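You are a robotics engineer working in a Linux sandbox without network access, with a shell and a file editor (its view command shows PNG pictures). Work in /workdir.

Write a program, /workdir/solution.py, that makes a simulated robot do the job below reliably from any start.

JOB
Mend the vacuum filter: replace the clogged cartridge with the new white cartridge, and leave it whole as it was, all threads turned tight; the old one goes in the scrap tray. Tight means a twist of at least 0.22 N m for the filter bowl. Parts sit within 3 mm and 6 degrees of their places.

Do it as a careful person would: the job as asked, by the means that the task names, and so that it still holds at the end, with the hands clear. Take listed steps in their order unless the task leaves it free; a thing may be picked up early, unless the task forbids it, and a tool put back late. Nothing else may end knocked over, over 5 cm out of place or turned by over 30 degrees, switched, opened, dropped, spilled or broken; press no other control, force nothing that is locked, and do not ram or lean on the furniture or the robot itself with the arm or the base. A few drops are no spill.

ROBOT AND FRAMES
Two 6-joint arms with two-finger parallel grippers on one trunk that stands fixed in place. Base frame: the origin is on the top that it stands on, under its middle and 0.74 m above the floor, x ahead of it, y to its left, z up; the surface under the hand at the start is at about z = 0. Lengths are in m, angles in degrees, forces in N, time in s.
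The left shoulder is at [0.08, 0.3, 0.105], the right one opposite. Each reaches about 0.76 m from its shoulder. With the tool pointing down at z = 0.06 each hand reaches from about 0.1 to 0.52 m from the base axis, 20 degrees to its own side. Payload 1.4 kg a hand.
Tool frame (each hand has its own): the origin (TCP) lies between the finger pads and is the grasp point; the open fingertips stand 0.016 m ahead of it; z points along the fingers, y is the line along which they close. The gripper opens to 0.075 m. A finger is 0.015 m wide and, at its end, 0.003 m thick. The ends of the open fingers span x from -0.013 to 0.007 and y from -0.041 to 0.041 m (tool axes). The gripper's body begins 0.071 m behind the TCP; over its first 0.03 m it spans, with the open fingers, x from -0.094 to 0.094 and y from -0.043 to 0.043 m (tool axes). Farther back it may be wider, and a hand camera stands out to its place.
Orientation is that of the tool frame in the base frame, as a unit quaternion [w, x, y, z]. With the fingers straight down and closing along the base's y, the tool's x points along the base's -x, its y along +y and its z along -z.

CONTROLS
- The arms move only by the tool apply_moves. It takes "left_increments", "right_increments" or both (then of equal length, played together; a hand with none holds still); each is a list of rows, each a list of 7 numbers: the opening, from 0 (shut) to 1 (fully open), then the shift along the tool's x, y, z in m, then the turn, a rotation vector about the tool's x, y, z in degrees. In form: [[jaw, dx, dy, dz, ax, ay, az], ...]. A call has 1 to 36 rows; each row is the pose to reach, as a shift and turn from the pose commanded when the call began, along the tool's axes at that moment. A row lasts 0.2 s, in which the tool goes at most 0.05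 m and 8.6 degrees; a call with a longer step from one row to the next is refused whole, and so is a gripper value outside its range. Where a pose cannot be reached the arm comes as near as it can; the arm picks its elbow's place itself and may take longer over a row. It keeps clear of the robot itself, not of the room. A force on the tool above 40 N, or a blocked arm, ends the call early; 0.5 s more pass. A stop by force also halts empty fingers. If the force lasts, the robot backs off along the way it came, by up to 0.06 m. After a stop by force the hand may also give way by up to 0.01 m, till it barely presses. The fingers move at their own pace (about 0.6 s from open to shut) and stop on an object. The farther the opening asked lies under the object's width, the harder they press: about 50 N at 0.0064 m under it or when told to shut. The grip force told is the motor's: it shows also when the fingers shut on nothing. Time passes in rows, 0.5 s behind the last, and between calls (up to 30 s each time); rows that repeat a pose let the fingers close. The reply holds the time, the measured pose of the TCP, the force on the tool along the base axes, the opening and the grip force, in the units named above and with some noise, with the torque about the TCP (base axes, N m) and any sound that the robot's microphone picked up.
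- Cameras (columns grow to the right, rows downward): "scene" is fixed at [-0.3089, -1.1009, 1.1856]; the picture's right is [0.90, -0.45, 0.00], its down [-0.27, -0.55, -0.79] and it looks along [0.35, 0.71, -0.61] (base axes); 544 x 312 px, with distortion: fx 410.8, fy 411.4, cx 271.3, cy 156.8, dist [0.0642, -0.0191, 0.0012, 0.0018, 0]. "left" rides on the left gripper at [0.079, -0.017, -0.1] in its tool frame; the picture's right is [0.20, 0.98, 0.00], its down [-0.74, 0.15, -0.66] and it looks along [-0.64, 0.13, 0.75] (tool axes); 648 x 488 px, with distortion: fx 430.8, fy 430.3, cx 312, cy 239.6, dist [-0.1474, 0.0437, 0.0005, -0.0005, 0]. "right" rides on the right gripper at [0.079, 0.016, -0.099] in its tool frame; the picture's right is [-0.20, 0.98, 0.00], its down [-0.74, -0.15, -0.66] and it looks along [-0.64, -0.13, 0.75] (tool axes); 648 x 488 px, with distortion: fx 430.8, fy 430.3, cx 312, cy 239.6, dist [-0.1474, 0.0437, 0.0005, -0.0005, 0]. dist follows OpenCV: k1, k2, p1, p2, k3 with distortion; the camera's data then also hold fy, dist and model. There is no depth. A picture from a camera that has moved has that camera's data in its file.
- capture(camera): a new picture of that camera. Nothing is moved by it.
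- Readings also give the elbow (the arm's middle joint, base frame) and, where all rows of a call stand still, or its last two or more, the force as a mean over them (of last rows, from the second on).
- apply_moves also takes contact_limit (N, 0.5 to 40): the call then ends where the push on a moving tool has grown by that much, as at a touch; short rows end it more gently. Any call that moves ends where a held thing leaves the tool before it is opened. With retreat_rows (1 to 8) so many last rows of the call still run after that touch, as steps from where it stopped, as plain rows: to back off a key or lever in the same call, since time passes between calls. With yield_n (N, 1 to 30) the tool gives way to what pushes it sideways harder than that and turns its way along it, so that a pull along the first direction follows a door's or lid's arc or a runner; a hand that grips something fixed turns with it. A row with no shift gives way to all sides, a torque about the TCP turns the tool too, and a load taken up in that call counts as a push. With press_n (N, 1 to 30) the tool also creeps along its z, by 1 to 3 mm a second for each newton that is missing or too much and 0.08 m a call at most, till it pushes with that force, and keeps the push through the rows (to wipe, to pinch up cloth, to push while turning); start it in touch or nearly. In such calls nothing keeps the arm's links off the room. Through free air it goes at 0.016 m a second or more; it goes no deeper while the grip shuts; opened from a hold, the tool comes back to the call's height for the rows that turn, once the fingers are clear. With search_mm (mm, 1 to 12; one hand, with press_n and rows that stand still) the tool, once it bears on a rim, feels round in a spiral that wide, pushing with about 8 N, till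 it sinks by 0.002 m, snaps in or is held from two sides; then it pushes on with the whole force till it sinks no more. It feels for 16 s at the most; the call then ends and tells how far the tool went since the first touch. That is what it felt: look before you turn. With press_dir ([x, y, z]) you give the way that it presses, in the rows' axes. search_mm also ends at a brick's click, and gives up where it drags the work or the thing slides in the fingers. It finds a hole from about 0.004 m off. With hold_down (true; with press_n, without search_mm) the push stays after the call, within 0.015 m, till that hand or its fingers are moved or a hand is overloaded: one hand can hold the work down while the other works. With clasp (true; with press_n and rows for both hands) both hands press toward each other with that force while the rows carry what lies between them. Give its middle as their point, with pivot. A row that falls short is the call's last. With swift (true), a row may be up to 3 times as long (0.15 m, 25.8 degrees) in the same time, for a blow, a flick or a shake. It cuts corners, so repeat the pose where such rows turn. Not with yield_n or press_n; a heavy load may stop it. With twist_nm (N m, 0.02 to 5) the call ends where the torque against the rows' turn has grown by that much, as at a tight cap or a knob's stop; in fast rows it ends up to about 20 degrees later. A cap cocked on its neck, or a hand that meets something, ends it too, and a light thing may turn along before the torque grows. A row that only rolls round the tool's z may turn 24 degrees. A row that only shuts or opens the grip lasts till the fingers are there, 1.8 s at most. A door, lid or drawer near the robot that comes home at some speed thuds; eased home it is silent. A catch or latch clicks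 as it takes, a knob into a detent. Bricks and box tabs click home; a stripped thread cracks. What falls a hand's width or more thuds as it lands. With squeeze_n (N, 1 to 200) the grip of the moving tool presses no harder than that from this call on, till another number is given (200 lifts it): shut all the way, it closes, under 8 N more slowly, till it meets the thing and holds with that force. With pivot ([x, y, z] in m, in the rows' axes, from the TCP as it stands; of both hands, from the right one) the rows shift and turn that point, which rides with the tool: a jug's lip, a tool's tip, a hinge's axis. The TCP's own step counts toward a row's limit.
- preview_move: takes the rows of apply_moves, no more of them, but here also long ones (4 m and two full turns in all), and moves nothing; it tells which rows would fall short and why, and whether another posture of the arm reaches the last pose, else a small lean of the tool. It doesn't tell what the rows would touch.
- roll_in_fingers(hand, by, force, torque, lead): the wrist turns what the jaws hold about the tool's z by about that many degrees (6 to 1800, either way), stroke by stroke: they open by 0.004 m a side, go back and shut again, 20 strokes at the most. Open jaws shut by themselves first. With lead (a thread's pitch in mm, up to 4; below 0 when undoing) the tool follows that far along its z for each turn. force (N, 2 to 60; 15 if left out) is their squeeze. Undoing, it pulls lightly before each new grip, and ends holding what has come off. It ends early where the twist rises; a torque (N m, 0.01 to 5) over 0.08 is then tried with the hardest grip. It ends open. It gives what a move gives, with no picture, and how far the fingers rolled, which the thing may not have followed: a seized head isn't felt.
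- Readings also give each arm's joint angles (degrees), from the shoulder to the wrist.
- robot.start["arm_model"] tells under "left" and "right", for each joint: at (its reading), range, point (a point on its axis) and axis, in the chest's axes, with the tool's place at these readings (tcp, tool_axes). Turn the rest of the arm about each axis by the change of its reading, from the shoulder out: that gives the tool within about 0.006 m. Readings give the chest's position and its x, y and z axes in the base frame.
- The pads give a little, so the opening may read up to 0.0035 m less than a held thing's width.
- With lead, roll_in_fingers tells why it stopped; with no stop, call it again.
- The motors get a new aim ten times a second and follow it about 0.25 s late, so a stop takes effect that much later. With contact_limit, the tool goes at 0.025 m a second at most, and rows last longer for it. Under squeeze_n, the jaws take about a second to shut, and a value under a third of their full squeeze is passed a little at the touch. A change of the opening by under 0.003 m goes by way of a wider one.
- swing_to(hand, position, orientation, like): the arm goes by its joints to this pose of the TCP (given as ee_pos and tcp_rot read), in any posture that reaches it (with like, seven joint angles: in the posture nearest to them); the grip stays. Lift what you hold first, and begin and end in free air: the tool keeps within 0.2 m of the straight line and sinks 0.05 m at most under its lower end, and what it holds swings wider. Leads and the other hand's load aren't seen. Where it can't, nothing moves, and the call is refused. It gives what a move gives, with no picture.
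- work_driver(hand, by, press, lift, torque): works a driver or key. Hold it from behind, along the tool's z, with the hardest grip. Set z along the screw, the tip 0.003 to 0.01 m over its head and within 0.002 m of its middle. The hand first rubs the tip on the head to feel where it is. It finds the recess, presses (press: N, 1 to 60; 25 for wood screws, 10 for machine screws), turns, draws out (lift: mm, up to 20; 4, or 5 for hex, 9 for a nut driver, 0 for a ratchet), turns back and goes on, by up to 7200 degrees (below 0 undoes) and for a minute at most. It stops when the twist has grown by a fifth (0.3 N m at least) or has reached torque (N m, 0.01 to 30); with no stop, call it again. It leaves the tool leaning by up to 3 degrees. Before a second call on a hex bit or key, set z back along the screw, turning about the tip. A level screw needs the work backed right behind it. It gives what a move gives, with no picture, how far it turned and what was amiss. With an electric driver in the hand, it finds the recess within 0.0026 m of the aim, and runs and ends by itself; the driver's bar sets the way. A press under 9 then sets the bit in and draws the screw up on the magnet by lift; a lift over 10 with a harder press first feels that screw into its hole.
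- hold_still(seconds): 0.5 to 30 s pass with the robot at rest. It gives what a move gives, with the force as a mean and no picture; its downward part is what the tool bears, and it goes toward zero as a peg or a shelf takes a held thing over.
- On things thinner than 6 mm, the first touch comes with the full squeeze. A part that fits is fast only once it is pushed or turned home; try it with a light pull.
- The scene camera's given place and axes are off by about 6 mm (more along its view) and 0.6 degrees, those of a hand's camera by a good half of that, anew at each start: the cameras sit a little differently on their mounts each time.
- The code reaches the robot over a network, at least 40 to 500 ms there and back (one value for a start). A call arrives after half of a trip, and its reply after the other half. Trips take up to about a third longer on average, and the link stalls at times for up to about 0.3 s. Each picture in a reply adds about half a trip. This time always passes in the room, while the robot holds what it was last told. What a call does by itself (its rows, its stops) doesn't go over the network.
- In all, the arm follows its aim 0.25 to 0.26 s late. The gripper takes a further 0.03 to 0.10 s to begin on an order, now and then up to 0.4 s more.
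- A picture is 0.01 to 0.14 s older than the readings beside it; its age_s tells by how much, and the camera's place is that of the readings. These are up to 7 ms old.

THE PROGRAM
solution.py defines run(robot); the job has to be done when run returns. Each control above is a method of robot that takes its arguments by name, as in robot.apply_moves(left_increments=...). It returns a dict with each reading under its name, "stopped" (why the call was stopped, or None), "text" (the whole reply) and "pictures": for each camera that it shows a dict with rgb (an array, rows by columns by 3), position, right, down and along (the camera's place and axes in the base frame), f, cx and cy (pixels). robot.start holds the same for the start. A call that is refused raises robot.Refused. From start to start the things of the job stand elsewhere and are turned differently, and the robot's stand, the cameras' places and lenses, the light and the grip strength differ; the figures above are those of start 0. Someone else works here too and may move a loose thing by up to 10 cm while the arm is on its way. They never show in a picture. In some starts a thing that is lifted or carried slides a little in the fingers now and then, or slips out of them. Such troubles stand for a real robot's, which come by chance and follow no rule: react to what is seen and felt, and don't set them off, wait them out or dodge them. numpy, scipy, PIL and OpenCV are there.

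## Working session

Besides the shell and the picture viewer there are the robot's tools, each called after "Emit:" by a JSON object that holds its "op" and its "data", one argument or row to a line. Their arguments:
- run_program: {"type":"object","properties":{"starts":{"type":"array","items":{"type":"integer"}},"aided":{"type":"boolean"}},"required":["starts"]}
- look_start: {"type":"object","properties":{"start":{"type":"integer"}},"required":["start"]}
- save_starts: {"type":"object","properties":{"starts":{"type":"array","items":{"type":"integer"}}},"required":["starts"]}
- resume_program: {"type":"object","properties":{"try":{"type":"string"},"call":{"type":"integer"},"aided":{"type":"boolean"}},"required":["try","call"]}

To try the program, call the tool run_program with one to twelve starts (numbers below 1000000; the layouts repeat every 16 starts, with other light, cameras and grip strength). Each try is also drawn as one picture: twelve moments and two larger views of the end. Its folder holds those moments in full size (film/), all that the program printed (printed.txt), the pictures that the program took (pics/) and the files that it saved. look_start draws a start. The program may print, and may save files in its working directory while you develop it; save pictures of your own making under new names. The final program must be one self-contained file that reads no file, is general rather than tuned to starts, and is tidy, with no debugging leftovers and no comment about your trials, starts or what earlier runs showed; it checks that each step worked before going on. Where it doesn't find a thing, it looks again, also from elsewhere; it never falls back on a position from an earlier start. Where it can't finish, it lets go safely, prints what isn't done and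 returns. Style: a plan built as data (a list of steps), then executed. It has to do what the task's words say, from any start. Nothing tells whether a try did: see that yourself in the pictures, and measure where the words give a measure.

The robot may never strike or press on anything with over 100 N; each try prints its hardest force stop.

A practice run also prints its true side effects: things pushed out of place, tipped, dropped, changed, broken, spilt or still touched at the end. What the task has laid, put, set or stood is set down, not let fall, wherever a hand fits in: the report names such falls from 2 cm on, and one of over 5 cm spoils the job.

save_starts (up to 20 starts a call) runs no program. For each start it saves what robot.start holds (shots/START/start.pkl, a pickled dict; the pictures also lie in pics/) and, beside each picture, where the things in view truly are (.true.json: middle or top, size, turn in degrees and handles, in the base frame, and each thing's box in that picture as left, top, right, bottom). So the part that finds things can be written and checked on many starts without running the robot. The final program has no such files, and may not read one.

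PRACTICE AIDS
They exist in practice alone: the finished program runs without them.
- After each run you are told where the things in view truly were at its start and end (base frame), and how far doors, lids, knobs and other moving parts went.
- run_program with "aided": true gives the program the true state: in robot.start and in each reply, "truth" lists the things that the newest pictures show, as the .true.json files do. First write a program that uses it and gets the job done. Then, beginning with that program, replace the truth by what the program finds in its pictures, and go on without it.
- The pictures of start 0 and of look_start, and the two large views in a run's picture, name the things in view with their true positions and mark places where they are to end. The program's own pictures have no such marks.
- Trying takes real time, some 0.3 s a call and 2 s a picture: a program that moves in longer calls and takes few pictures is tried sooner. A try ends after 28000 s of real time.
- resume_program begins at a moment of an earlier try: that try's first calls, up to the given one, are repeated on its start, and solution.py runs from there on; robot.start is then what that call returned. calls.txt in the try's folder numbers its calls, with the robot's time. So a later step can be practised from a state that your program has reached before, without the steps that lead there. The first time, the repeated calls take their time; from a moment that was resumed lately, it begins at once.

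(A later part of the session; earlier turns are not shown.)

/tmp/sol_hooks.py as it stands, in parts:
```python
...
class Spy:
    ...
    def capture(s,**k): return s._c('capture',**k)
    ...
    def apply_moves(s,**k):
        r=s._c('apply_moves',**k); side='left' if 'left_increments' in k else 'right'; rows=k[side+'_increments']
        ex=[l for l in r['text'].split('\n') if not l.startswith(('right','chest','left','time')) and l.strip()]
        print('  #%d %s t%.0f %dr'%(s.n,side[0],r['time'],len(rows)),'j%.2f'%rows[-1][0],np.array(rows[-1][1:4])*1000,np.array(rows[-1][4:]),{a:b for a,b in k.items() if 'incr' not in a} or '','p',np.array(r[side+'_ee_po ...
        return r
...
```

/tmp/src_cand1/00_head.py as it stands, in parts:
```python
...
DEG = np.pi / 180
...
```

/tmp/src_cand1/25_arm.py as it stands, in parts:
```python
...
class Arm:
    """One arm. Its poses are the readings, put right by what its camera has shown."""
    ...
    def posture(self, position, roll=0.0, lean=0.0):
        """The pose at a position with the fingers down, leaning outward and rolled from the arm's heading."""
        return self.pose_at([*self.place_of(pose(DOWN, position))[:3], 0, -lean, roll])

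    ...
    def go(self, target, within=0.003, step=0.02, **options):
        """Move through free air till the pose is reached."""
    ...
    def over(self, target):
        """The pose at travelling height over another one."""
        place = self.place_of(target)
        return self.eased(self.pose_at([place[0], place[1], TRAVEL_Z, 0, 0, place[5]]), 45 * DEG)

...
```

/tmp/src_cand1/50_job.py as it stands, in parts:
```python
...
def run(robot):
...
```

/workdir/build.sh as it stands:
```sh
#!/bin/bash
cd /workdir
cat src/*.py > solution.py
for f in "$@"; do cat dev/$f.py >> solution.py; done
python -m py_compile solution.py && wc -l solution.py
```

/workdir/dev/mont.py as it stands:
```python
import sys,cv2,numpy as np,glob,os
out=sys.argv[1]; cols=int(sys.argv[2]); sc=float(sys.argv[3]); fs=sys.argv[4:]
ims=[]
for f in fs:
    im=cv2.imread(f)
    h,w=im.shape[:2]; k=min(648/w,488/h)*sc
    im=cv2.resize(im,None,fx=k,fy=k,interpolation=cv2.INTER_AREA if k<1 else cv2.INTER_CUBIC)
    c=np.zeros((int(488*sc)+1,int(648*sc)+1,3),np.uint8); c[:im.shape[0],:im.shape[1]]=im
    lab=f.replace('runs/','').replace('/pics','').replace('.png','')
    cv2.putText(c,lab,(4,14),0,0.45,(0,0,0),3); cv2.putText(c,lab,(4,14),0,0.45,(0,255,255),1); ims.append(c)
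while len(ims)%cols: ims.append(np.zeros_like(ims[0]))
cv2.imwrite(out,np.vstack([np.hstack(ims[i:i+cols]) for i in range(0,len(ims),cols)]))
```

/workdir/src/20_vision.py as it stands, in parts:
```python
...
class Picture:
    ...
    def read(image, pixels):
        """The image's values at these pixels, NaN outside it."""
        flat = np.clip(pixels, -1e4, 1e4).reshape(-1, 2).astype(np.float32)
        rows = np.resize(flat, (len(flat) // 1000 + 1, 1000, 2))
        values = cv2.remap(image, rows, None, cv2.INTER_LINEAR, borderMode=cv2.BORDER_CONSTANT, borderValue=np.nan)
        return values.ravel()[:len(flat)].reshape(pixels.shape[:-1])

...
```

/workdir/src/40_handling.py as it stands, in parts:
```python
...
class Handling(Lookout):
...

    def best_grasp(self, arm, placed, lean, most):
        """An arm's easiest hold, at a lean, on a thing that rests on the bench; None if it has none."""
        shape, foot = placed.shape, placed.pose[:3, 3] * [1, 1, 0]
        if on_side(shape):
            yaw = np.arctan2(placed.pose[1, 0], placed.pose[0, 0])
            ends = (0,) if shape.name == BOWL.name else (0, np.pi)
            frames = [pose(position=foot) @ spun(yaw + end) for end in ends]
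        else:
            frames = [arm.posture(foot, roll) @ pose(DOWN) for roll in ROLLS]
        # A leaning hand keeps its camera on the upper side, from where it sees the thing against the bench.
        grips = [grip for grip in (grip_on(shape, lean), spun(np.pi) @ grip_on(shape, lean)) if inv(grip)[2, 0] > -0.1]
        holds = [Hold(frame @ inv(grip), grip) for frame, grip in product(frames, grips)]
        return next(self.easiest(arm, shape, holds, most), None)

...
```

Emit:
{"op": "run_program", "data": {
  "starts": [44,47,50,53,55,25],
  "aided": true
}}

```text
start 44: the program ran to its end; ended at 634 s after 307 calls; force stops 0; side effects: none; picture: runs/041_start44/film.png
truly, at the start (base frame, m): white cartridge middle [0.198, 0.068, 0.024], turned 115.0 degrees; filter bowl middle [0.32, 0.2, 0.074], turned -90.0 degrees; clogged cartridge middle [0.32, 0.2, 0.076], turned -90.0 degrees; scrap tray top [0.28, 0.372, 0.004], turned -116.0 degrees; scrap tray middle [0.28, 0.372, 0.018], turned -116.0 degrees; leaflet middle [0.563, 0.173, 0.133], turned -87.0 degrees; red cap middle [0.31, 0.495, 0.008], turned -180.0 degrees; blue plug middle [0.37, 0.554, 0.008], turned -90.0 degrees; suction cup pack middle [0.18, -0.16, 0.018], turned -80.0 degrees; blue lead middle [0.254, 0.598, 0.003]
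truly, at the end (base frame, m): white cartridge middle [0.32, 0.2, 0.076], turned -178.0 degrees; filter bowl middle [0.32, 0.2, 0.074], turned 166.0 degrees; clogged cartridge middle [0.281, 0.372, 0.028], turned -54.0 degrees; scrap tray top [0.28, 0.372, 0.004], turned -116.0 degrees; scrap tray middle [0.28, 0.372, 0.018], turned -116.0 degrees; suction cup pack middle [0.18, -0.16, 0.018], turned -80.0 degrees; leaflet middle [0.563, 0.173, 0.133], turned -87.0 degrees; red cap middle [0.31, 0.495, 0.008], turned -180.0 degrees; blue plug middle [0.37, 0.554, 0.008], turned -90.0 degrees; blue lead middle [0.254, 0.598, 0.003]
['PRACTICE DROP bowl [322.7  45.7 108.9]', 'the bowl has slipped out of the fingers', 'PRACTICE DROP white cartridge [190.   60.7  32.7]', 'the white cartridge has slipped out of the fingers', 'The filter is mended.'] leant 0

start 47: the program ran to its end; ended at 397 s after 259 calls; force stops 0; side effects: none; picture: runs/041_start47/film.png
truly, at the start (base frame, m): filter bowl middle [0.27, 0.2, 0.074], turned -90.0 degrees; clogged cartridge middle [0.27, 0.2, 0.076], turned -90.0 degrees; scrap tray top [0.27, 0.371, 0.004], turned -82.0 degrees; scrap tray middle [0.27, 0.371, 0.018], turned -82.0 degrees; leaflet middle [0.486, 0.27, 0.133], turned -97.0 degrees; red cap middle [0.26, 0.495, 0.008], turned -180.0 degrees; blue plug middle [0.32, 0.554, 0.008], turned -90.0 degrees; suction cup pack middle [0.13, -0.16, 0.018], turned -80.0 degrees; blue lead middle [0.204, 0.598, 0.003]
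truly, at the end (base frame, m): white cartridge middle [0.174, 0.095, 0.017], turned -109.0 degrees; filter bowl middle [0.201, -0.083, 0.027], turned -154.0 degrees; clogged cartridge middle [0.269, 0.371, 0.028], turned -45.0 degrees; scrap tray top [0.27, 0.371, 0.004], turned -82.0 degrees; scrap tray middle [0.27, 0.371, 0.018], turned -82.0 degrees; suction cup pack middle [0.13, -0.16, 0.018], turned -80.0 degrees; leaflet middle [0.486, 0.27, 0.133], turned -97.0 degrees
['PRACTICE DROP white cartridge [279.2 101.  124.4]', 'the white cartridge has slipped out of the fingers', 'the left arm does not reach that far', 'the left arm does not reach that far', 'the left arm does not reach that far', 'the left arm does not reach that far', 'the left arm does not reach that far', 'fit the white cartridge; set the bowl on its thread; screw t'] leant 0

start 50: the program ran to its end; ended at 348 s after 210 calls; force stops 0; side effects: none; picture: runs/041_start50/film.png
truly, at the start (base frame, m): white cartridge middle [0.269, 0.031, 0.024], turned -62.0 degrees; filter bowl middle [0.27, 0.2, 0.074], turned -90.0 degrees; clogged cartridge middle [0.27, 0.2, 0.076], turned -90.0 degrees; scrap tray top [0.258, 0.361, 0.004], turned -96.0 degrees; scrap tray middle [0.258, 0.361, 0.018], turned -96.0 degrees; leaflet middle [0.452, 0.208, 0.133], turned -94.0 degrees; red cap middle [0.26, 0.495, 0.008], turned -180.0 degrees; blue plug middle [0.32, 0.554, 0.008], turned -90.0 degrees; suction cup pack middle [0.13, -0.16, 0.018], turned -80.0 degrees; blue lead middle [0.204, 0.598, 0.003]; blue plug middle [0.32, 0.642, 0.008], turned -90.0 degrees; black plug middle [0.32, 0.69, 0.008], turned -90.0 degrees
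truly, at the end (base frame, m): white cartridge middle [0.073, -0.039, 0.018], turned -171.0 degrees; filter bowl middle [0.123, 0.09, 0.034], turned -32.0 degrees; clogged cartridge middle [0.258, 0.359, 0.028], turned -48.0 degrees; scrap tray middle [0.258, 0.361, 0.018], turned -96.0 degrees; suction cup pack middle [0.13, -0.16, 0.018], turned -80.0 degrees; leaflet middle [0.452, 0.208, 0.133], turned -94.0 degrees; blue lead middle [0.204, 0.598, 0.003]; black plug middle [0.32, 0.69, 0.008], turned -90.0 degrees
['the white cartridge is no longer where it was', 'PRACTICE DROP white cartridge [283.9 100.5 121.3]', 'the white cartridge has slipped out of the fingers', 'the white cartridge is out of reach', 'the white cartridge is out of reach', 'the white cartridge is out of reach', 'the white cartridge is out of reach', 'fit the white cartridge; set the bowl on its thread; screw t'] leant 0

start 53: the program ran to its end; ended at 384 s after 217 calls; force stops 0; side effects: none; picture: runs/041_start53/film.png
truly, at the start (base frame, m): white cartridge middle [0.219, 0.221, 0.024], turned 0.0 degrees; filter bowl middle [0.32, 0.15, 0.074], turned -90.0 degrees; clogged cartridge middle [0.32, 0.15, 0.076], turned -90.0 degrees; scrap tray top [0.309, 0.321, 0.004], turned -88.0 degrees; scrap tray middle [0.309, 0.321, 0.018], turned -88.0 degrees; red cap middle [0.31, 0.445, 0.008], turned -180.0 degrees; blue plug middle [0.37, 0.504, 0.008], turned -90.0 degrees; leaflet middle [0.581, 0.137, 0.133], turned -94.0 degrees; suction cup pack middle [0.18, -0.21, 0.018], turned -80.0 degrees; blue lead middle [0.254, 0.548, 0.003]; black lead middle [0.254, 0.684, 0.003]
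truly, at the end (base frame, m): white cartridge middle [0.32, 0.15, 0.076], turned -82.0 degrees; filter bowl middle [0.096, 0.016, 0.027], turned -59.0 degrees; clogged cartridge middle [0.308, 0.32, 0.028], turned -51.0 degrees; scrap tray top [0.309, 0.321, 0.004], turned -88.0 degrees; suction cup pack middle [0.18, -0.21, 0.018], turned -80.0 degrees; scrap tray middle [0.309, 0.321, 0.018], turned -88.0 degrees
['PRACTICE DROP white cartridge [215.3 211.2  27.1]', 'something is in the way of the fingers beside the bowl', 'something is in the way of the fingers beside the bowl', 'the fingers do not get round the bowl', 'something is in the way of the fingers beside the bowl', 'the bowl is out of reach', 'the bowl is out of reach', 'set the bowl on its thread; screw the bowl tight'] leant 0

start 55: the program ran to its end; ended at 2493 s after 1460 calls; force stops 0; side effects: none; picture: runs/041_start55/film.png
truly, at the start (base frame, m): white cartridge middle [0.131, -0.069, 0.024], turned 1.0 degrees; filter bowl middle [0.32, 0.1, 0.074], turned -90.0 degrees; clogged cartridge middle [0.32, 0.1, 0.076], turned -90.0 degrees; scrap tray top [0.258, 0.231, 0.004], turned -116.0 degrees; red cap middle [0.31, 0.395, 0.008], turned -180.0 degrees; scrap tray middle [0.258, 0.231, 0.018], turned -116.0 degrees; blue plug middle [0.37, 0.454, 0.008], turned -90.0 degrees; suction cup pack middle [0.18, -0.26, 0.018], turned -80.0 degrees; leaflet middle [0.601, 0.132, 0.133], turned -93.0 degrees; blue plug middle [0.37, 0.542, 0.008], turned -90.0 degrees; blue lead middle [0.254, 0.498, 0.003]; black plug middle [0.37, 0.59, 0.008], turned -90.0 degrees; black lead middle [0.254, 0.634, 0.003]; black plug middle [0.37, 0.678, 0.008],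 turned -90.0 degrees
truly, at the end (base frame, m): 
['the white cartridge has slipped out of the fingers', 'the bowl cannot be got hold of', 'the bowl cannot be got hold of', 'the bowl cannot be got hold of', 'the bowl cannot be got hold of', 'the bowl cannot be got hold of', 'the bowl cannot be got hold of', 'set the bowl on its thread; screw the bowl tight'] leant 0

start 25: the program ran to its end; ended at 524 s after 326 calls; force stops 0; side effects: none; picture: runs/041_start25/film.png
truly, at the start (base frame, m): white cartridge middle [0.374, 0.172, 0.024], turned 102.0 degrees; filter bowl middle [0.27, 0.15, 0.074], turned -90.0 degrees; clogged cartridge middle [0.27, 0.15, 0.076], turned -90.0 degrees; scrap tray top [0.235, 0.338, 0.004], turned -88.0 degrees; scrap tray middle [0.235, 0.338, 0.018], turned -88.0 degrees; leaflet middle [0.519, 0.118, 0.133], turned -92.0 degrees; red cap middle [0.26, 0.445, 0.008], turned -180.0 degrees; blue plug middle [0.32, 0.504, 0.008], turned -90.0 degrees; blue plug middle [0.32, 0.592, 0.008], turned -90.0 degrees; blue lead middle [0.204, 0.548, 0.003]
truly, at the end (base frame, m): white cartridge middle [0.27, 0.15, 0.076], turned 159.0 degrees; filter bowl middle [0.27, 0.15, 0.074], turned -79.0 degrees; clogged cartridge middle [0.234, 0.337, 0.028], turned -36.0 degrees; scrap tray top [0.235, 0.338, 0.004], turned -88.0 degrees; scrap tray middle [0.235, 0.338, 0.018], turned -88.0 degrees; leaflet middle [0.519, 0.118, 0.133], turned -92.0 degrees; red cap middle [0.26, 0.445, 0.008], turned -180.0 degrees; blue plug middle [0.32, 0.504, 0.008], turned -90.0 degrees; blue lead middle [0.204, 0.548, 0.003]
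['PRACTICE DROP bowl [172.   37.5 121.4]', 'the bowl has slipped out of the fingers', 'PRACTICE DROP white cartridge [376.5 173.3  32.8]', 'the white cartridge does not go on', 'The filter is mended.'] leant 0
```

```bash
cd /workdir && ./build.sh >/dev/null; f(){ grep -h "best_grasp\|STEP\|^[a-zA-Z]\|found\|hover" runs/041_start$1/log.txt | sed "s/  */ /g; s/best_grasp/bg/; s/\. / /g; s/most //" | cut -c1-125; }; echo 47; f 47 | sed -n '/DROP white/,$p' | head -16; echo 50; f 50 | sed -n '/DROP white/,$p' | head -16; echo 53; f 53 | sed -n '/set the bowl/,$p' | grep -v None | head -22
```

```text
47
PRACTICE DROP white cartridge [279.2 101 124.4]
fit the white cartridge: the white cartridge has slipped out of the fingers
 found white h18 [243.8 54.3 1.4] [ 0.3 -0.1 19.6] 0.84 72
 bg left lean 42 0.45 None
 bg left lean 0 0.45 cost 0.09 place [-53.2 306.8 25 0 -0 72.8]
 bg left lean 42 0.32 None
 bg left lean 42 0.32 None
 bg left lean 42 0.32 None
 bg left lean 42 0.32 None
 bg left lean 42 0.32 None
 bg left lean 42 0.32 None
 bg left lean 42 0.32 None
 bg left lean 42 0.32 None
 bg left lean 42 0.32 None
 bg left lean 42 0.32 None
 bg left lean 42 0.32 None
50
PRACTICE DROP white cartridge [283.9 100.5 121.3]
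fit the white cartridge: the white cartridge has slipped out of the fingers
 found white h18 [ 75.4 -40.9 1.5] [ -1.2 -1.3 -80.8] 0.75 72
 bg left lean 42 0.45 None
 bg left lean 0 0.45 None
 bg right lean 0 0.45 cost 0.23 place [ 86.6 259.5 25 0 -0 12.6]
 found white h18 [ 80.1 -58.3 -1.2] [-1.3 1.2 99.7] 0.75 78
 bg right lean 42 0.45 None
 bg right lean 0 0.45 None
 bg right lean 42 0.45 None
 bg right lean -42 0.45 None
 bg right lean 0 1.00 None
 bg right lean 42 1.00 None
 bg right lean -42 1.00 None
fit the white cartridge: the white cartridge is out of reach
 found white h18 [ 76.7 -41.1 2.9] [ -0.7 -1.3 -80.9] 0.77 72
53
 STEP set the bowl on its thread
 found bowl h27 [79.2 -1.3 2.7] [ 0.5 -0.5 31.9] 0.94 107
 bg left lean 42 0.45 cost 0.11 place [-84.7 297.3 27 -37.6 -18.8 116.6]
set the bowl on its thread: something is in the way of the fingers beside the bowl
 found bowl h27 [67.1 -6.5 3.7] [-0.2 0.2 31.3] 0.94 124
 bg left lean 42 0.45 cost 0.44 place [-87 301.7 27 -37 -20 118.4]
set the bowl on its thread: something is in the way of the fingers beside the bowl
 found bowl h27 [66.7 -6.7 3.5] [ 0 0.2 31.6] 0.92 123
 bg left lean 0 1.00 cost 0.77 place [-88.8 306.8 27 0 -0 120.3]
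set the bowl on its thread: the fingers do not get round the bowl
 found bowl h27 [66.6 -6.6 3.5] [-0.4 -0.1 31.7] 0.97 132
 bg left lean 42 1.00 cost 0.79 place [-87.1 301.7 27 -36.8 -20.2 118.8]
set the bowl on its thread: something is in the way of the fingers beside the bowl
 found bowl h27 [66.7 -7.2 3.9] [-0.1 0.3 31.4] 0.94 125
set the bowl on its thread: the bowl is out of reach
 found bowl h27 [66.1 -6.4 4.3] [-0.3 0.2 31.6] 0.96 130
set the bowl on its thread: the bowl is out of reach
Not done: set the bowl on its thread; screw the bowl tight
```

```bash
cd /workdir && f(){ grep -h "best_grasp\|STEP\|^[a-zA-Z]\|found\|hover" runs/041_start$1/log.txt | sed "s/  */ /g; s/best_grasp/bg/; s/\. / /g; s/most //" | cut -c1-125; }; f 55 | sed -n '/STEP set the bowl/,$p' | head -26; grep -n "DROP" runs/041_start55/log.txt; python3 - <<'EOF'
import subprocess,glob
exec(open('/workdir/dev/lib.py').read())
fs=[]
for r,ks in (('47',[-2]),('50',[-1]),('53',[-12,-9,-1]),('55',[-200,-6,-1])):
    L=[f for f in sorted(glob.glob('runs/041_start%s/pics/*.png'%r),key=lambda f:int(os.path.basename(f).split('_')[0])) if 'scene' not in f]
    fs+=[L[k] for k in ks]
subprocess.run(['python3','dev/mont.py','/tmp/m8.png','4','0.5']+fs)
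EOF
```

```text
 STEP set the bowl on its thread
 found bowl h68 [148.9 88.3 1.5] [-0.3 -0.1 -0 ] 1.00 117
 bg left lean 42 0.45 None
 bg left lean 0 0.45 cost 0.00 place [-67.2 229.9 36 0 -0 0 ]
 hover [170 30 0.] [-67.8 292.5 88.1 -0.1 0.4 0.2]
 found bowl h68 [170.5 33.3 0.2] [0.1 0.2 0 ] 1.00 130
 bg left lean 42 0.45 None
 bg left lean 0 0.45 cost 0.00 place [-67.5 288.9 36 0 -0 0 ]
 hover [170 50 0.] [-66.3 273.1 84.2 -0.1 0.3 -0.1]
 found bowl h68 [169.4 52.2 -0.4] [0.3 0.1 0 ] 0.99 129
 bg left lean 42 0.45 None
 bg left lean 0 0.45 cost 0.01 place [-66.2 271.1 36 0 -0 0 ]
 hover [170 50 0.] [-66.3 272.4 85.5 -0 0 20.1]
 found bowl h68 [168.7 53.3 -0.6] [ 0.2 0.2 -0 ] 0.98 128
 bg left lean 42 0.45 None
 bg left lean 0 0.45 cost 0.00 place [-66.2 269.8 36 0 -0 0 ]
 hover [170 30 0.] [-67.7 292.4 85.7 0.2 0.5 0 ]
 found bowl h68 [172 33.3 -0.4] [0.2 0.1 0 ] 1.00 129
 bg left lean 42 0.45 None
 bg left lean 0 0.45 cost 0.00 place [-67.2 289.5 36 0 -0 0 ]
 hover [170 30 0.] [-67.7 291.2 85.4 0.1 0 -0.1]
 found bowl h68 [170 33.6 -0.6] [0.1 0.1 0 ] 0.99 128
 bg left lean 42 0.45 None
 bg left lean 0 0.45 cost 0.00 place [-67.6 288.4 36 0 -0 0 ]
 hover [170 30 0.] [-67.9 290.3 91.4 -0.2 0.3 0.1]
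 found bowl h68 [169.6 32.6 -0.7] [ 0.2 0.1 -0 ] 0.99 127
82:PRACTICE DROP bowl [248.8  74.9 115.9]
153:PRACTICE DROP white cartridge [195.  -44.8 125.6]
```

View /tmp/m8.png

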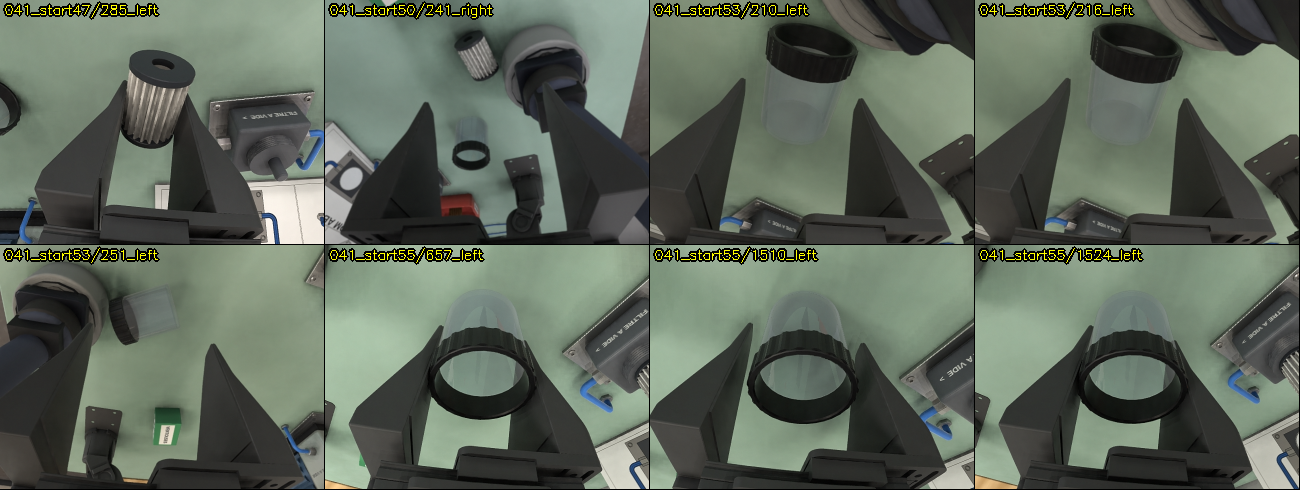

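```bash
cd /workdir && n=$(grep -n "does not reach that far" runs/041_start47/log.txt | head -1 | cut -d: -f1); sed -n "$((n-4)),$((n))p" runs/041_start47/log.txt | sed "s/  */ /g" | cut -c1-170; grep -c "0.32 None" runs/041_start47/log.txt; echo; grep "stopped in\|preview\|short" runs/041_start53/log.txt | tail -12 | sed "s/  */ /g; s/{[^}]*}//" | cut -c1-230 | head -7; echo; grep "preview" runs/041_start50/log.txt | sed "s/  */ /g" | cut -c1-170 | sort | uniq -c | sort -rn | head -4
```

```text
 found white h18 [167.3 89.7 -1.2] [ 0.3 0.4 -22.5] 0.74 70
 preview left hand would fall short: row 1 (row 1: the arm would meet the robot's body; short by 0.044 m and 47.0 degrees; another posture of the arm reaches t
 best_grasp left lean 42 most 0.45 cost 0.09 place [ -64.6 228.5 25. 28.2 -31.1 -137.8]
 #168 l t278 1r j0.72 [-0. 0. 0.] [ 0. -0. -0.] p [154. 127.1 155.4] F [1.2, -1.9, 2.0] Tz 0.03 w54.4 q4 82 q6 -1 
fit the white cartridge: the left arm does not reach that far
27

 #161 l t296 4r j0.96 [-9. -0.4 6.6] [-0. -1.2 -0.5]  p [84.5 5.5 38.6] F [0.5, -0.4, 0.4] Tz 0.01 w71.9 q4 33 q6 83 stopped in row 3 (left hand): the force on the tool changed by as much as was asked; the commanded pose now lies 
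 #162 l t298 4r j0.96 [-8.7 -0.4 6.4] [ 0.1 -0.8 -0.5]  p [85.4 5.5 37.7] F [4.1, -0.9, -2.7] Tz -0.01 w71.9 q4 33 q6 84 stopped in row 4 (left hand): the force on the tool changed by as much as was asked; the commanded pose now l
 preview left hand would fall short: row 1 (row 1: the arm would meet the robot's body; short by 0.049 m and 45.0 degrees; another posture of the arm reaches t
 preview left hand would fall short: row 1 (row 1: the arm would meet the robot's body; short by 0.087 m and 40.0 degrees; no clear posture reaches the last po
 preview right hand would fall short: row 1 (row 1: joint 6 at its end (1 is at the shoulder); short by 0.201 m and 66.0 degrees; no clear posture reaches the 
 #199 l t358 13r j0.96 [-34. 5.1 32.2] [0.3 0.1 0. ]  p [83.7 8.2 39.5] F [1.7, 0.0, 0.6] Tz 0.01 w72.0 q4 33 q6 84 stopped in row 13 (left hand): the force on the tool changed by as much as was asked; the commanded pose now lies 
 #200 l t359 4r j0.96 [-9. -0.7 7.3] [ 0.4 -0.6 -0.4]  p [83.7 7.8 39.6] F [3.0, -1.4, -1.1] Tz 0.01 w72.0 q4 33 q6 84 stopped in row 3 (left hand): the force on the tool changed by as much as was asked; the commanded pose now lie

      4  preview right hand would fall short: row 1 (row 1: the arm would meet the robot's body; short by 0.031 m and 7.0 degrees; no clear posture reaches the last po
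      2  preview right hand would fall short: row 1 (row 1: the arm would meet the robot's body; short by 0.044 m and 4.0 degrees; no clear posture reaches the last po
      2  preview right hand would fall short: row 1 (row 1: the arm would meet the robot's body; short by 0.029 m and 6.0 degrees; no clear posture reaches the last po
      1  preview right hand would fall short: row 1 (row 1: the arm would meet the other arm; short by 0.089 m and 21.0 degrees; no clear posture reaches the last pose
```

```bash
cd /workdir && cat > dev/peek.py <<'EOF'


def run(robot):
    r = robot.apply_moves(left_increments=[[0.96, -0.002 * i, 0, 0.0015 * i, 0, 0, 0] for i in range(1, 5)] + [[0.96, -0.008, 0, 0.006, 0, 0, 0]] * 3)
    print({k: r[k] for k in r if k.startswith("left")})
    robot.capture(camera="scene")
    robot.capture(camera="left")
EOF
./build.sh peek
```

```text
1266 solution.py
```

Emit:
{"op": "resume_program", "data": {
  "try": "041_start53",
  "call": 162
}}

```text
start 53: the program ran to its end; ended at 300 s after 3 calls; force stops 0; side effects: none; picture: runs/042_start53/film.png
truly, at the start (base frame, m): white cartridge middle [0.219, 0.221, 0.024], turned 0.0 degrees; filter bowl middle [0.32, 0.15, 0.074], turned -90.0 degrees; clogged cartridge middle [0.32, 0.15, 0.076], turned -90.0 degrees; scrap tray top [0.309, 0.321, 0.004], turned -88.0 degrees; scrap tray middle [0.309, 0.321, 0.018], turned -88.0 degrees; red cap middle [0.31, 0.445, 0.008], turned -180.0 degrees; blue plug middle [0.37, 0.504, 0.008], turned -90.0 degrees; leaflet middle [0.581, 0.137, 0.133], turned -94.0 degrees; suction cup pack middle [0.18, -0.21, 0.018], turned -80.0 degrees; blue lead middle [0.254, 0.548, 0.003]; black lead middle [0.254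, 0.684, 0.003]
truly, at the end (base frame, m): filter bowl middle [0.096, 0.016, 0.027], turned -59.0 degrees; clogged cartridge middle [0.308, 0.32, 0.028], turned -51.0 degrees; scrap tray top [0.309, 0.321, 0.004], turned -88.0 degrees; suction cup pack middle [0.18, -0.21, 0.018], turned -80.0 degrees; scrap tray middle [0.309, 0.321, 0.018], turned -88.0 degrees
{'left_ee_pos': [0.0854, 0.0058, 0.0366], 'left_tcp_rot': [-0.37, -0.223, 0.888, -0.155], 'left_wrist_force': [-1.7, 9.6, 22.7], 'left_mean force': [-1.07, 10.06, 22.8], 'left_torque': [0.72, -2.51, 1.16], 'left_grip_width': 0.0712, 'left_grasp_force': 0.0, 'left_joint angles': [54.1, 11.4, 0.0, 135.6, 32.0, 42.7, 82.8], 'left_elbow': [0.1029, 0.2406, 0.3617], "left joints allow a turn about the tool's z of": [80.0, -20.0]}
```

```bash
cd /workdir && ./build.sh && python3 - <<'EOF'
import cv2,glob,numpy as np
fs=sorted(glob.glob('/workdir/runs/042_start53/pics/*.png'))
s=cv2.imread([f for f in fs if 'scene' in f][-1]); r=cv2.imread([f for f in fs if 'left' in f][-1])
s=cv2.resize(s[110:312,90:350],None,fx=3,fy=3,interpolation=cv2.INTER_CUBIC)
c=np.zeros((606,780+648,3),np.uint8); c[:,:780]=s; c[:488,780:]=r
cv2.imwrite('/tmp/m4.png',c)
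EOF
```

```text
1259 solution.py
```

View /tmp/m4.png

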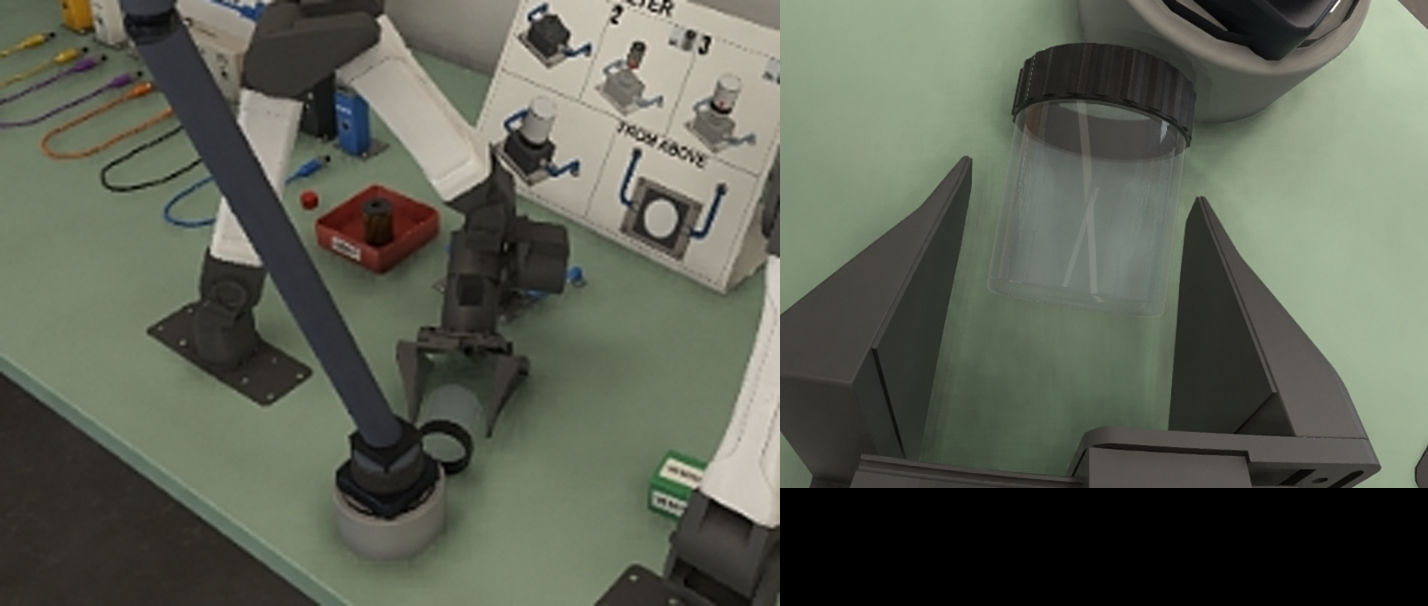

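```bash
cd /workdir && cat > dev/peek.py <<'EOF'

class Mid:
    def __init__(s,r):
        s.r=r; s.Refused=r.Refused; s.start=dict(r.start)
        s.start['pictures']={k:r.capture(camera=k)['pictures'][k] for k in ('left','right')}
    def __getattr__(s,n): return getattr(s.r,n)
def run(robot):
    arm=Arm(Mid(robot),'right',{})
    for p,roll in (([0.25,-0.09,0.06],-30),([0.3,-0.07,0.08],-50)):
        arm.go(arm.over(arm.posture(p,roll*DEG,20*DEG)),.01); arm.go(arm.posture(p,roll*DEG,20*DEG),.01)
        robot.capture(camera="right")
EOF
./build.sh peek; grep "level" runs/041_start53/log.txt | tail -32 | head -8 | sed "s/  */ /g" | cut -c1-120
```

```text
1270 solution.py
 level -> [313.5 136.1 0. ] yaw 0.3 slant [0.7 6.4] lift 0.4 roll -1 last fit 0.98 255
 level -> [315.4 136.7 0. ] yaw 0.4 slant [0.7 6.8] lift -1.8 roll -1 last fit 0.99 254
 level -> [315.6 136.4 0. ] yaw 0.4 slant [0.6 7. ] lift -2.2 roll -0 last fit 0.98 250
 level -> [315.2 135.6 0. ] yaw 0.2 slant [0.8 7.1] lift -1.9 roll -0 last fit 0.98 232
 level -> [317.5 138.3 0. ] yaw 0.3 slant [0.1 6.8] lift -3.5 roll 45 last fit 0.97 254
 level -> [314.4 136.4 0. ] yaw 0.2 slant [0.9 6.2] lift -2.5 roll -50 last fit 0.96 142
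 level -> [311.5 139.7 0. ] yaw 0.4 slant [0.7 6.8] lift -2.2 roll 0 last fit 1.00 259
 level -> [311.3 139.7 0. ] yaw 0.4 slant [0.6 6.8] lift -2.3 roll 0 last fit 1.00 257
```

Emit:
{"op": "resume_program", "data": {
  "try": "041_start53",
  "call": 162
}}

```text
start 53: the program ran to its end; ended at 315 s after 8 calls; force stops 0; side effects: none; picture: runs/043_start53/film.png
truly, at the start (base frame, m): white cartridge middle [0.219, 0.221, 0.024], turned 0.0 degrees; filter bowl middle [0.32, 0.15, 0.074], turned -90.0 degrees; clogged cartridge middle [0.32, 0.15, 0.076], turned -90.0 degrees; scrap tray top [0.309, 0.321, 0.004], turned -88.0 degrees; scrap tray middle [0.309, 0.321, 0.018], turned -88.0 degrees; red cap middle [0.31, 0.445, 0.008], turned -180.0 degrees; blue plug middle [0.37, 0.504, 0.008], turned -90.0 degrees; leaflet middle [0.581, 0.137, 0.133], turned -94.0 degrees; suction cup pack middle [0.18, -0.21, 0.018], turned -80.0 degrees; blue lead middle [0.254, 0.548, 0.003]; black lead middle [0.254, 0.684, 0.003]
truly, at the end (base frame, m): filter bowl middle [0.096, 0.016, 0.027], turned -59.0 degrees; clogged cartridge middle [0.308, 0.32, 0.028], turned -51.0 degrees; scrap tray top [0.309, 0.321, 0.004], turned -88.0 degrees; suction cup pack middle [0.18, -0.21, 0.018], turned -80.0 degrees; leaflet middle [0.581, 0.137, 0.133], turned -94.0 degrees; scrap tray middle [0.309, 0.321, 0.018], turned -88.0 degrees
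```

```bash
cd /workdir && ./build.sh && python3 dev/mont.py /tmp/m4.png 2 1 $(ls runs/043_start53/pics/*right.png | tail -2)
```

```text
1259 solution.py
```

View /tmp/m4.png

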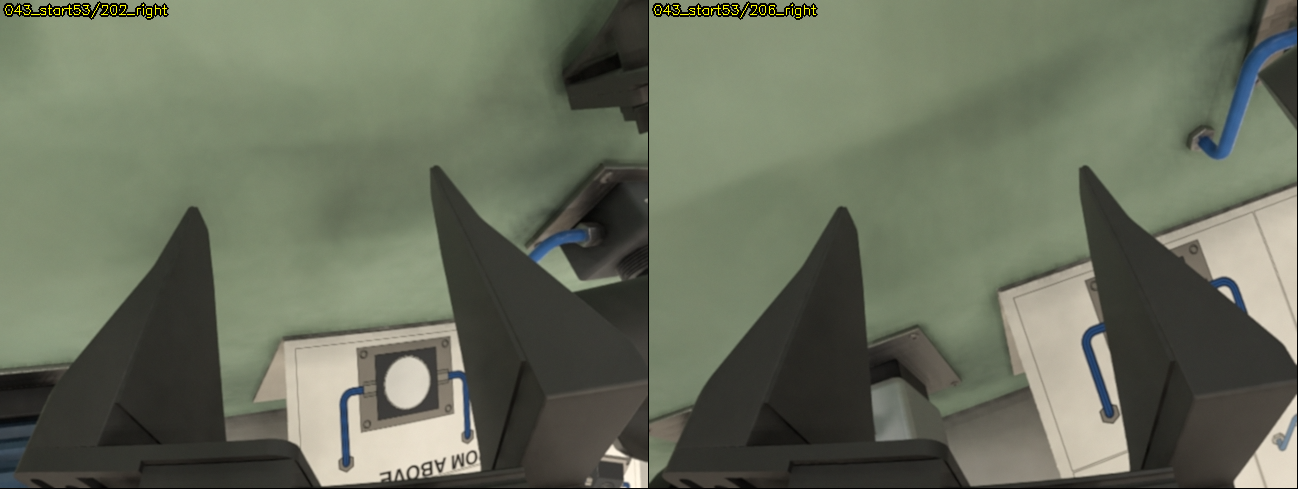

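```bash
cd /workdir && sed -i 's/((\[0.25,-0.09,0.06\],-30),(\[0.3,-0.07,0.08\],-50))/(([0.26,-0.09,0.06],25),([0.3,-0.06,0.05],50))/; s/20\*DEG/28*DEG/g' dev/peek.py && ./build.sh peek
```

```text
1270 solution.py
```

Emit:
{"op": "resume_program", "data": {
  "try": "041_start53",
  "call": 162
}}

```text
start 53: the program ran to its end; ended at 316 s after 12 calls; force stops 0; side effects: none; picture: runs/044_start53/film.png
truly, at the start (base frame, m): white cartridge middle [0.219, 0.221, 0.024], turned 0.0 degrees; filter bowl middle [0.32, 0.15, 0.074], turned -90.0 degrees; clogged cartridge middle [0.32, 0.15, 0.076], turned -90.0 degrees; scrap tray top [0.309, 0.321, 0.004], turned -88.0 degrees; scrap tray middle [0.309, 0.321, 0.018], turned -88.0 degrees; red cap middle [0.31, 0.445, 0.008], turned -180.0 degrees; blue plug middle [0.37, 0.504, 0.008], turned -90.0 degrees; leaflet middle [0.581, 0.137, 0.133], turned -94.0 degrees; suction cup pack middle [0.18, -0.21, 0.018], turned -80.0 degrees; blue lead middle [0.254, 0.548, 0.003]; black lead middle [0.254, 0.684, 0.003]
truly, at the end (base frame, m): white cartridge middle [0.32, 0.15, 0.076], turned -82.0 degrees; filter bowl middle [0.096, 0.016, 0.027], turned -59.0 degrees; clogged cartridge middle [0.308, 0.32, 0.028], turned -51.0 degrees; scrap tray top [0.309, 0.321, 0.004], turned -88.0 degrees; suction cup pack middle [0.18, -0.21, 0.018], turned -80.0 degrees; leaflet middle [0.581, 0.137, 0.133], turned -94.0 degrees; scrap tray middle [0.309, 0.321, 0.018], turned -88.0 degrees
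```

```bash
cd /workdir && ./build.sh && python3 - <<'EOF'
import cv2,glob,numpy as np
fs=sorted(glob.glob('/workdir/runs/044_start53/pics/*right.png'))[-2:]
cv2.imwrite('/tmp/m4.png',np.hstack([(255*(cv2.imread(f)[::-1,::-1]/255.)**.6).astype(np.uint8) for f in fs]))
EOF
```

```text
1259 solution.py
```

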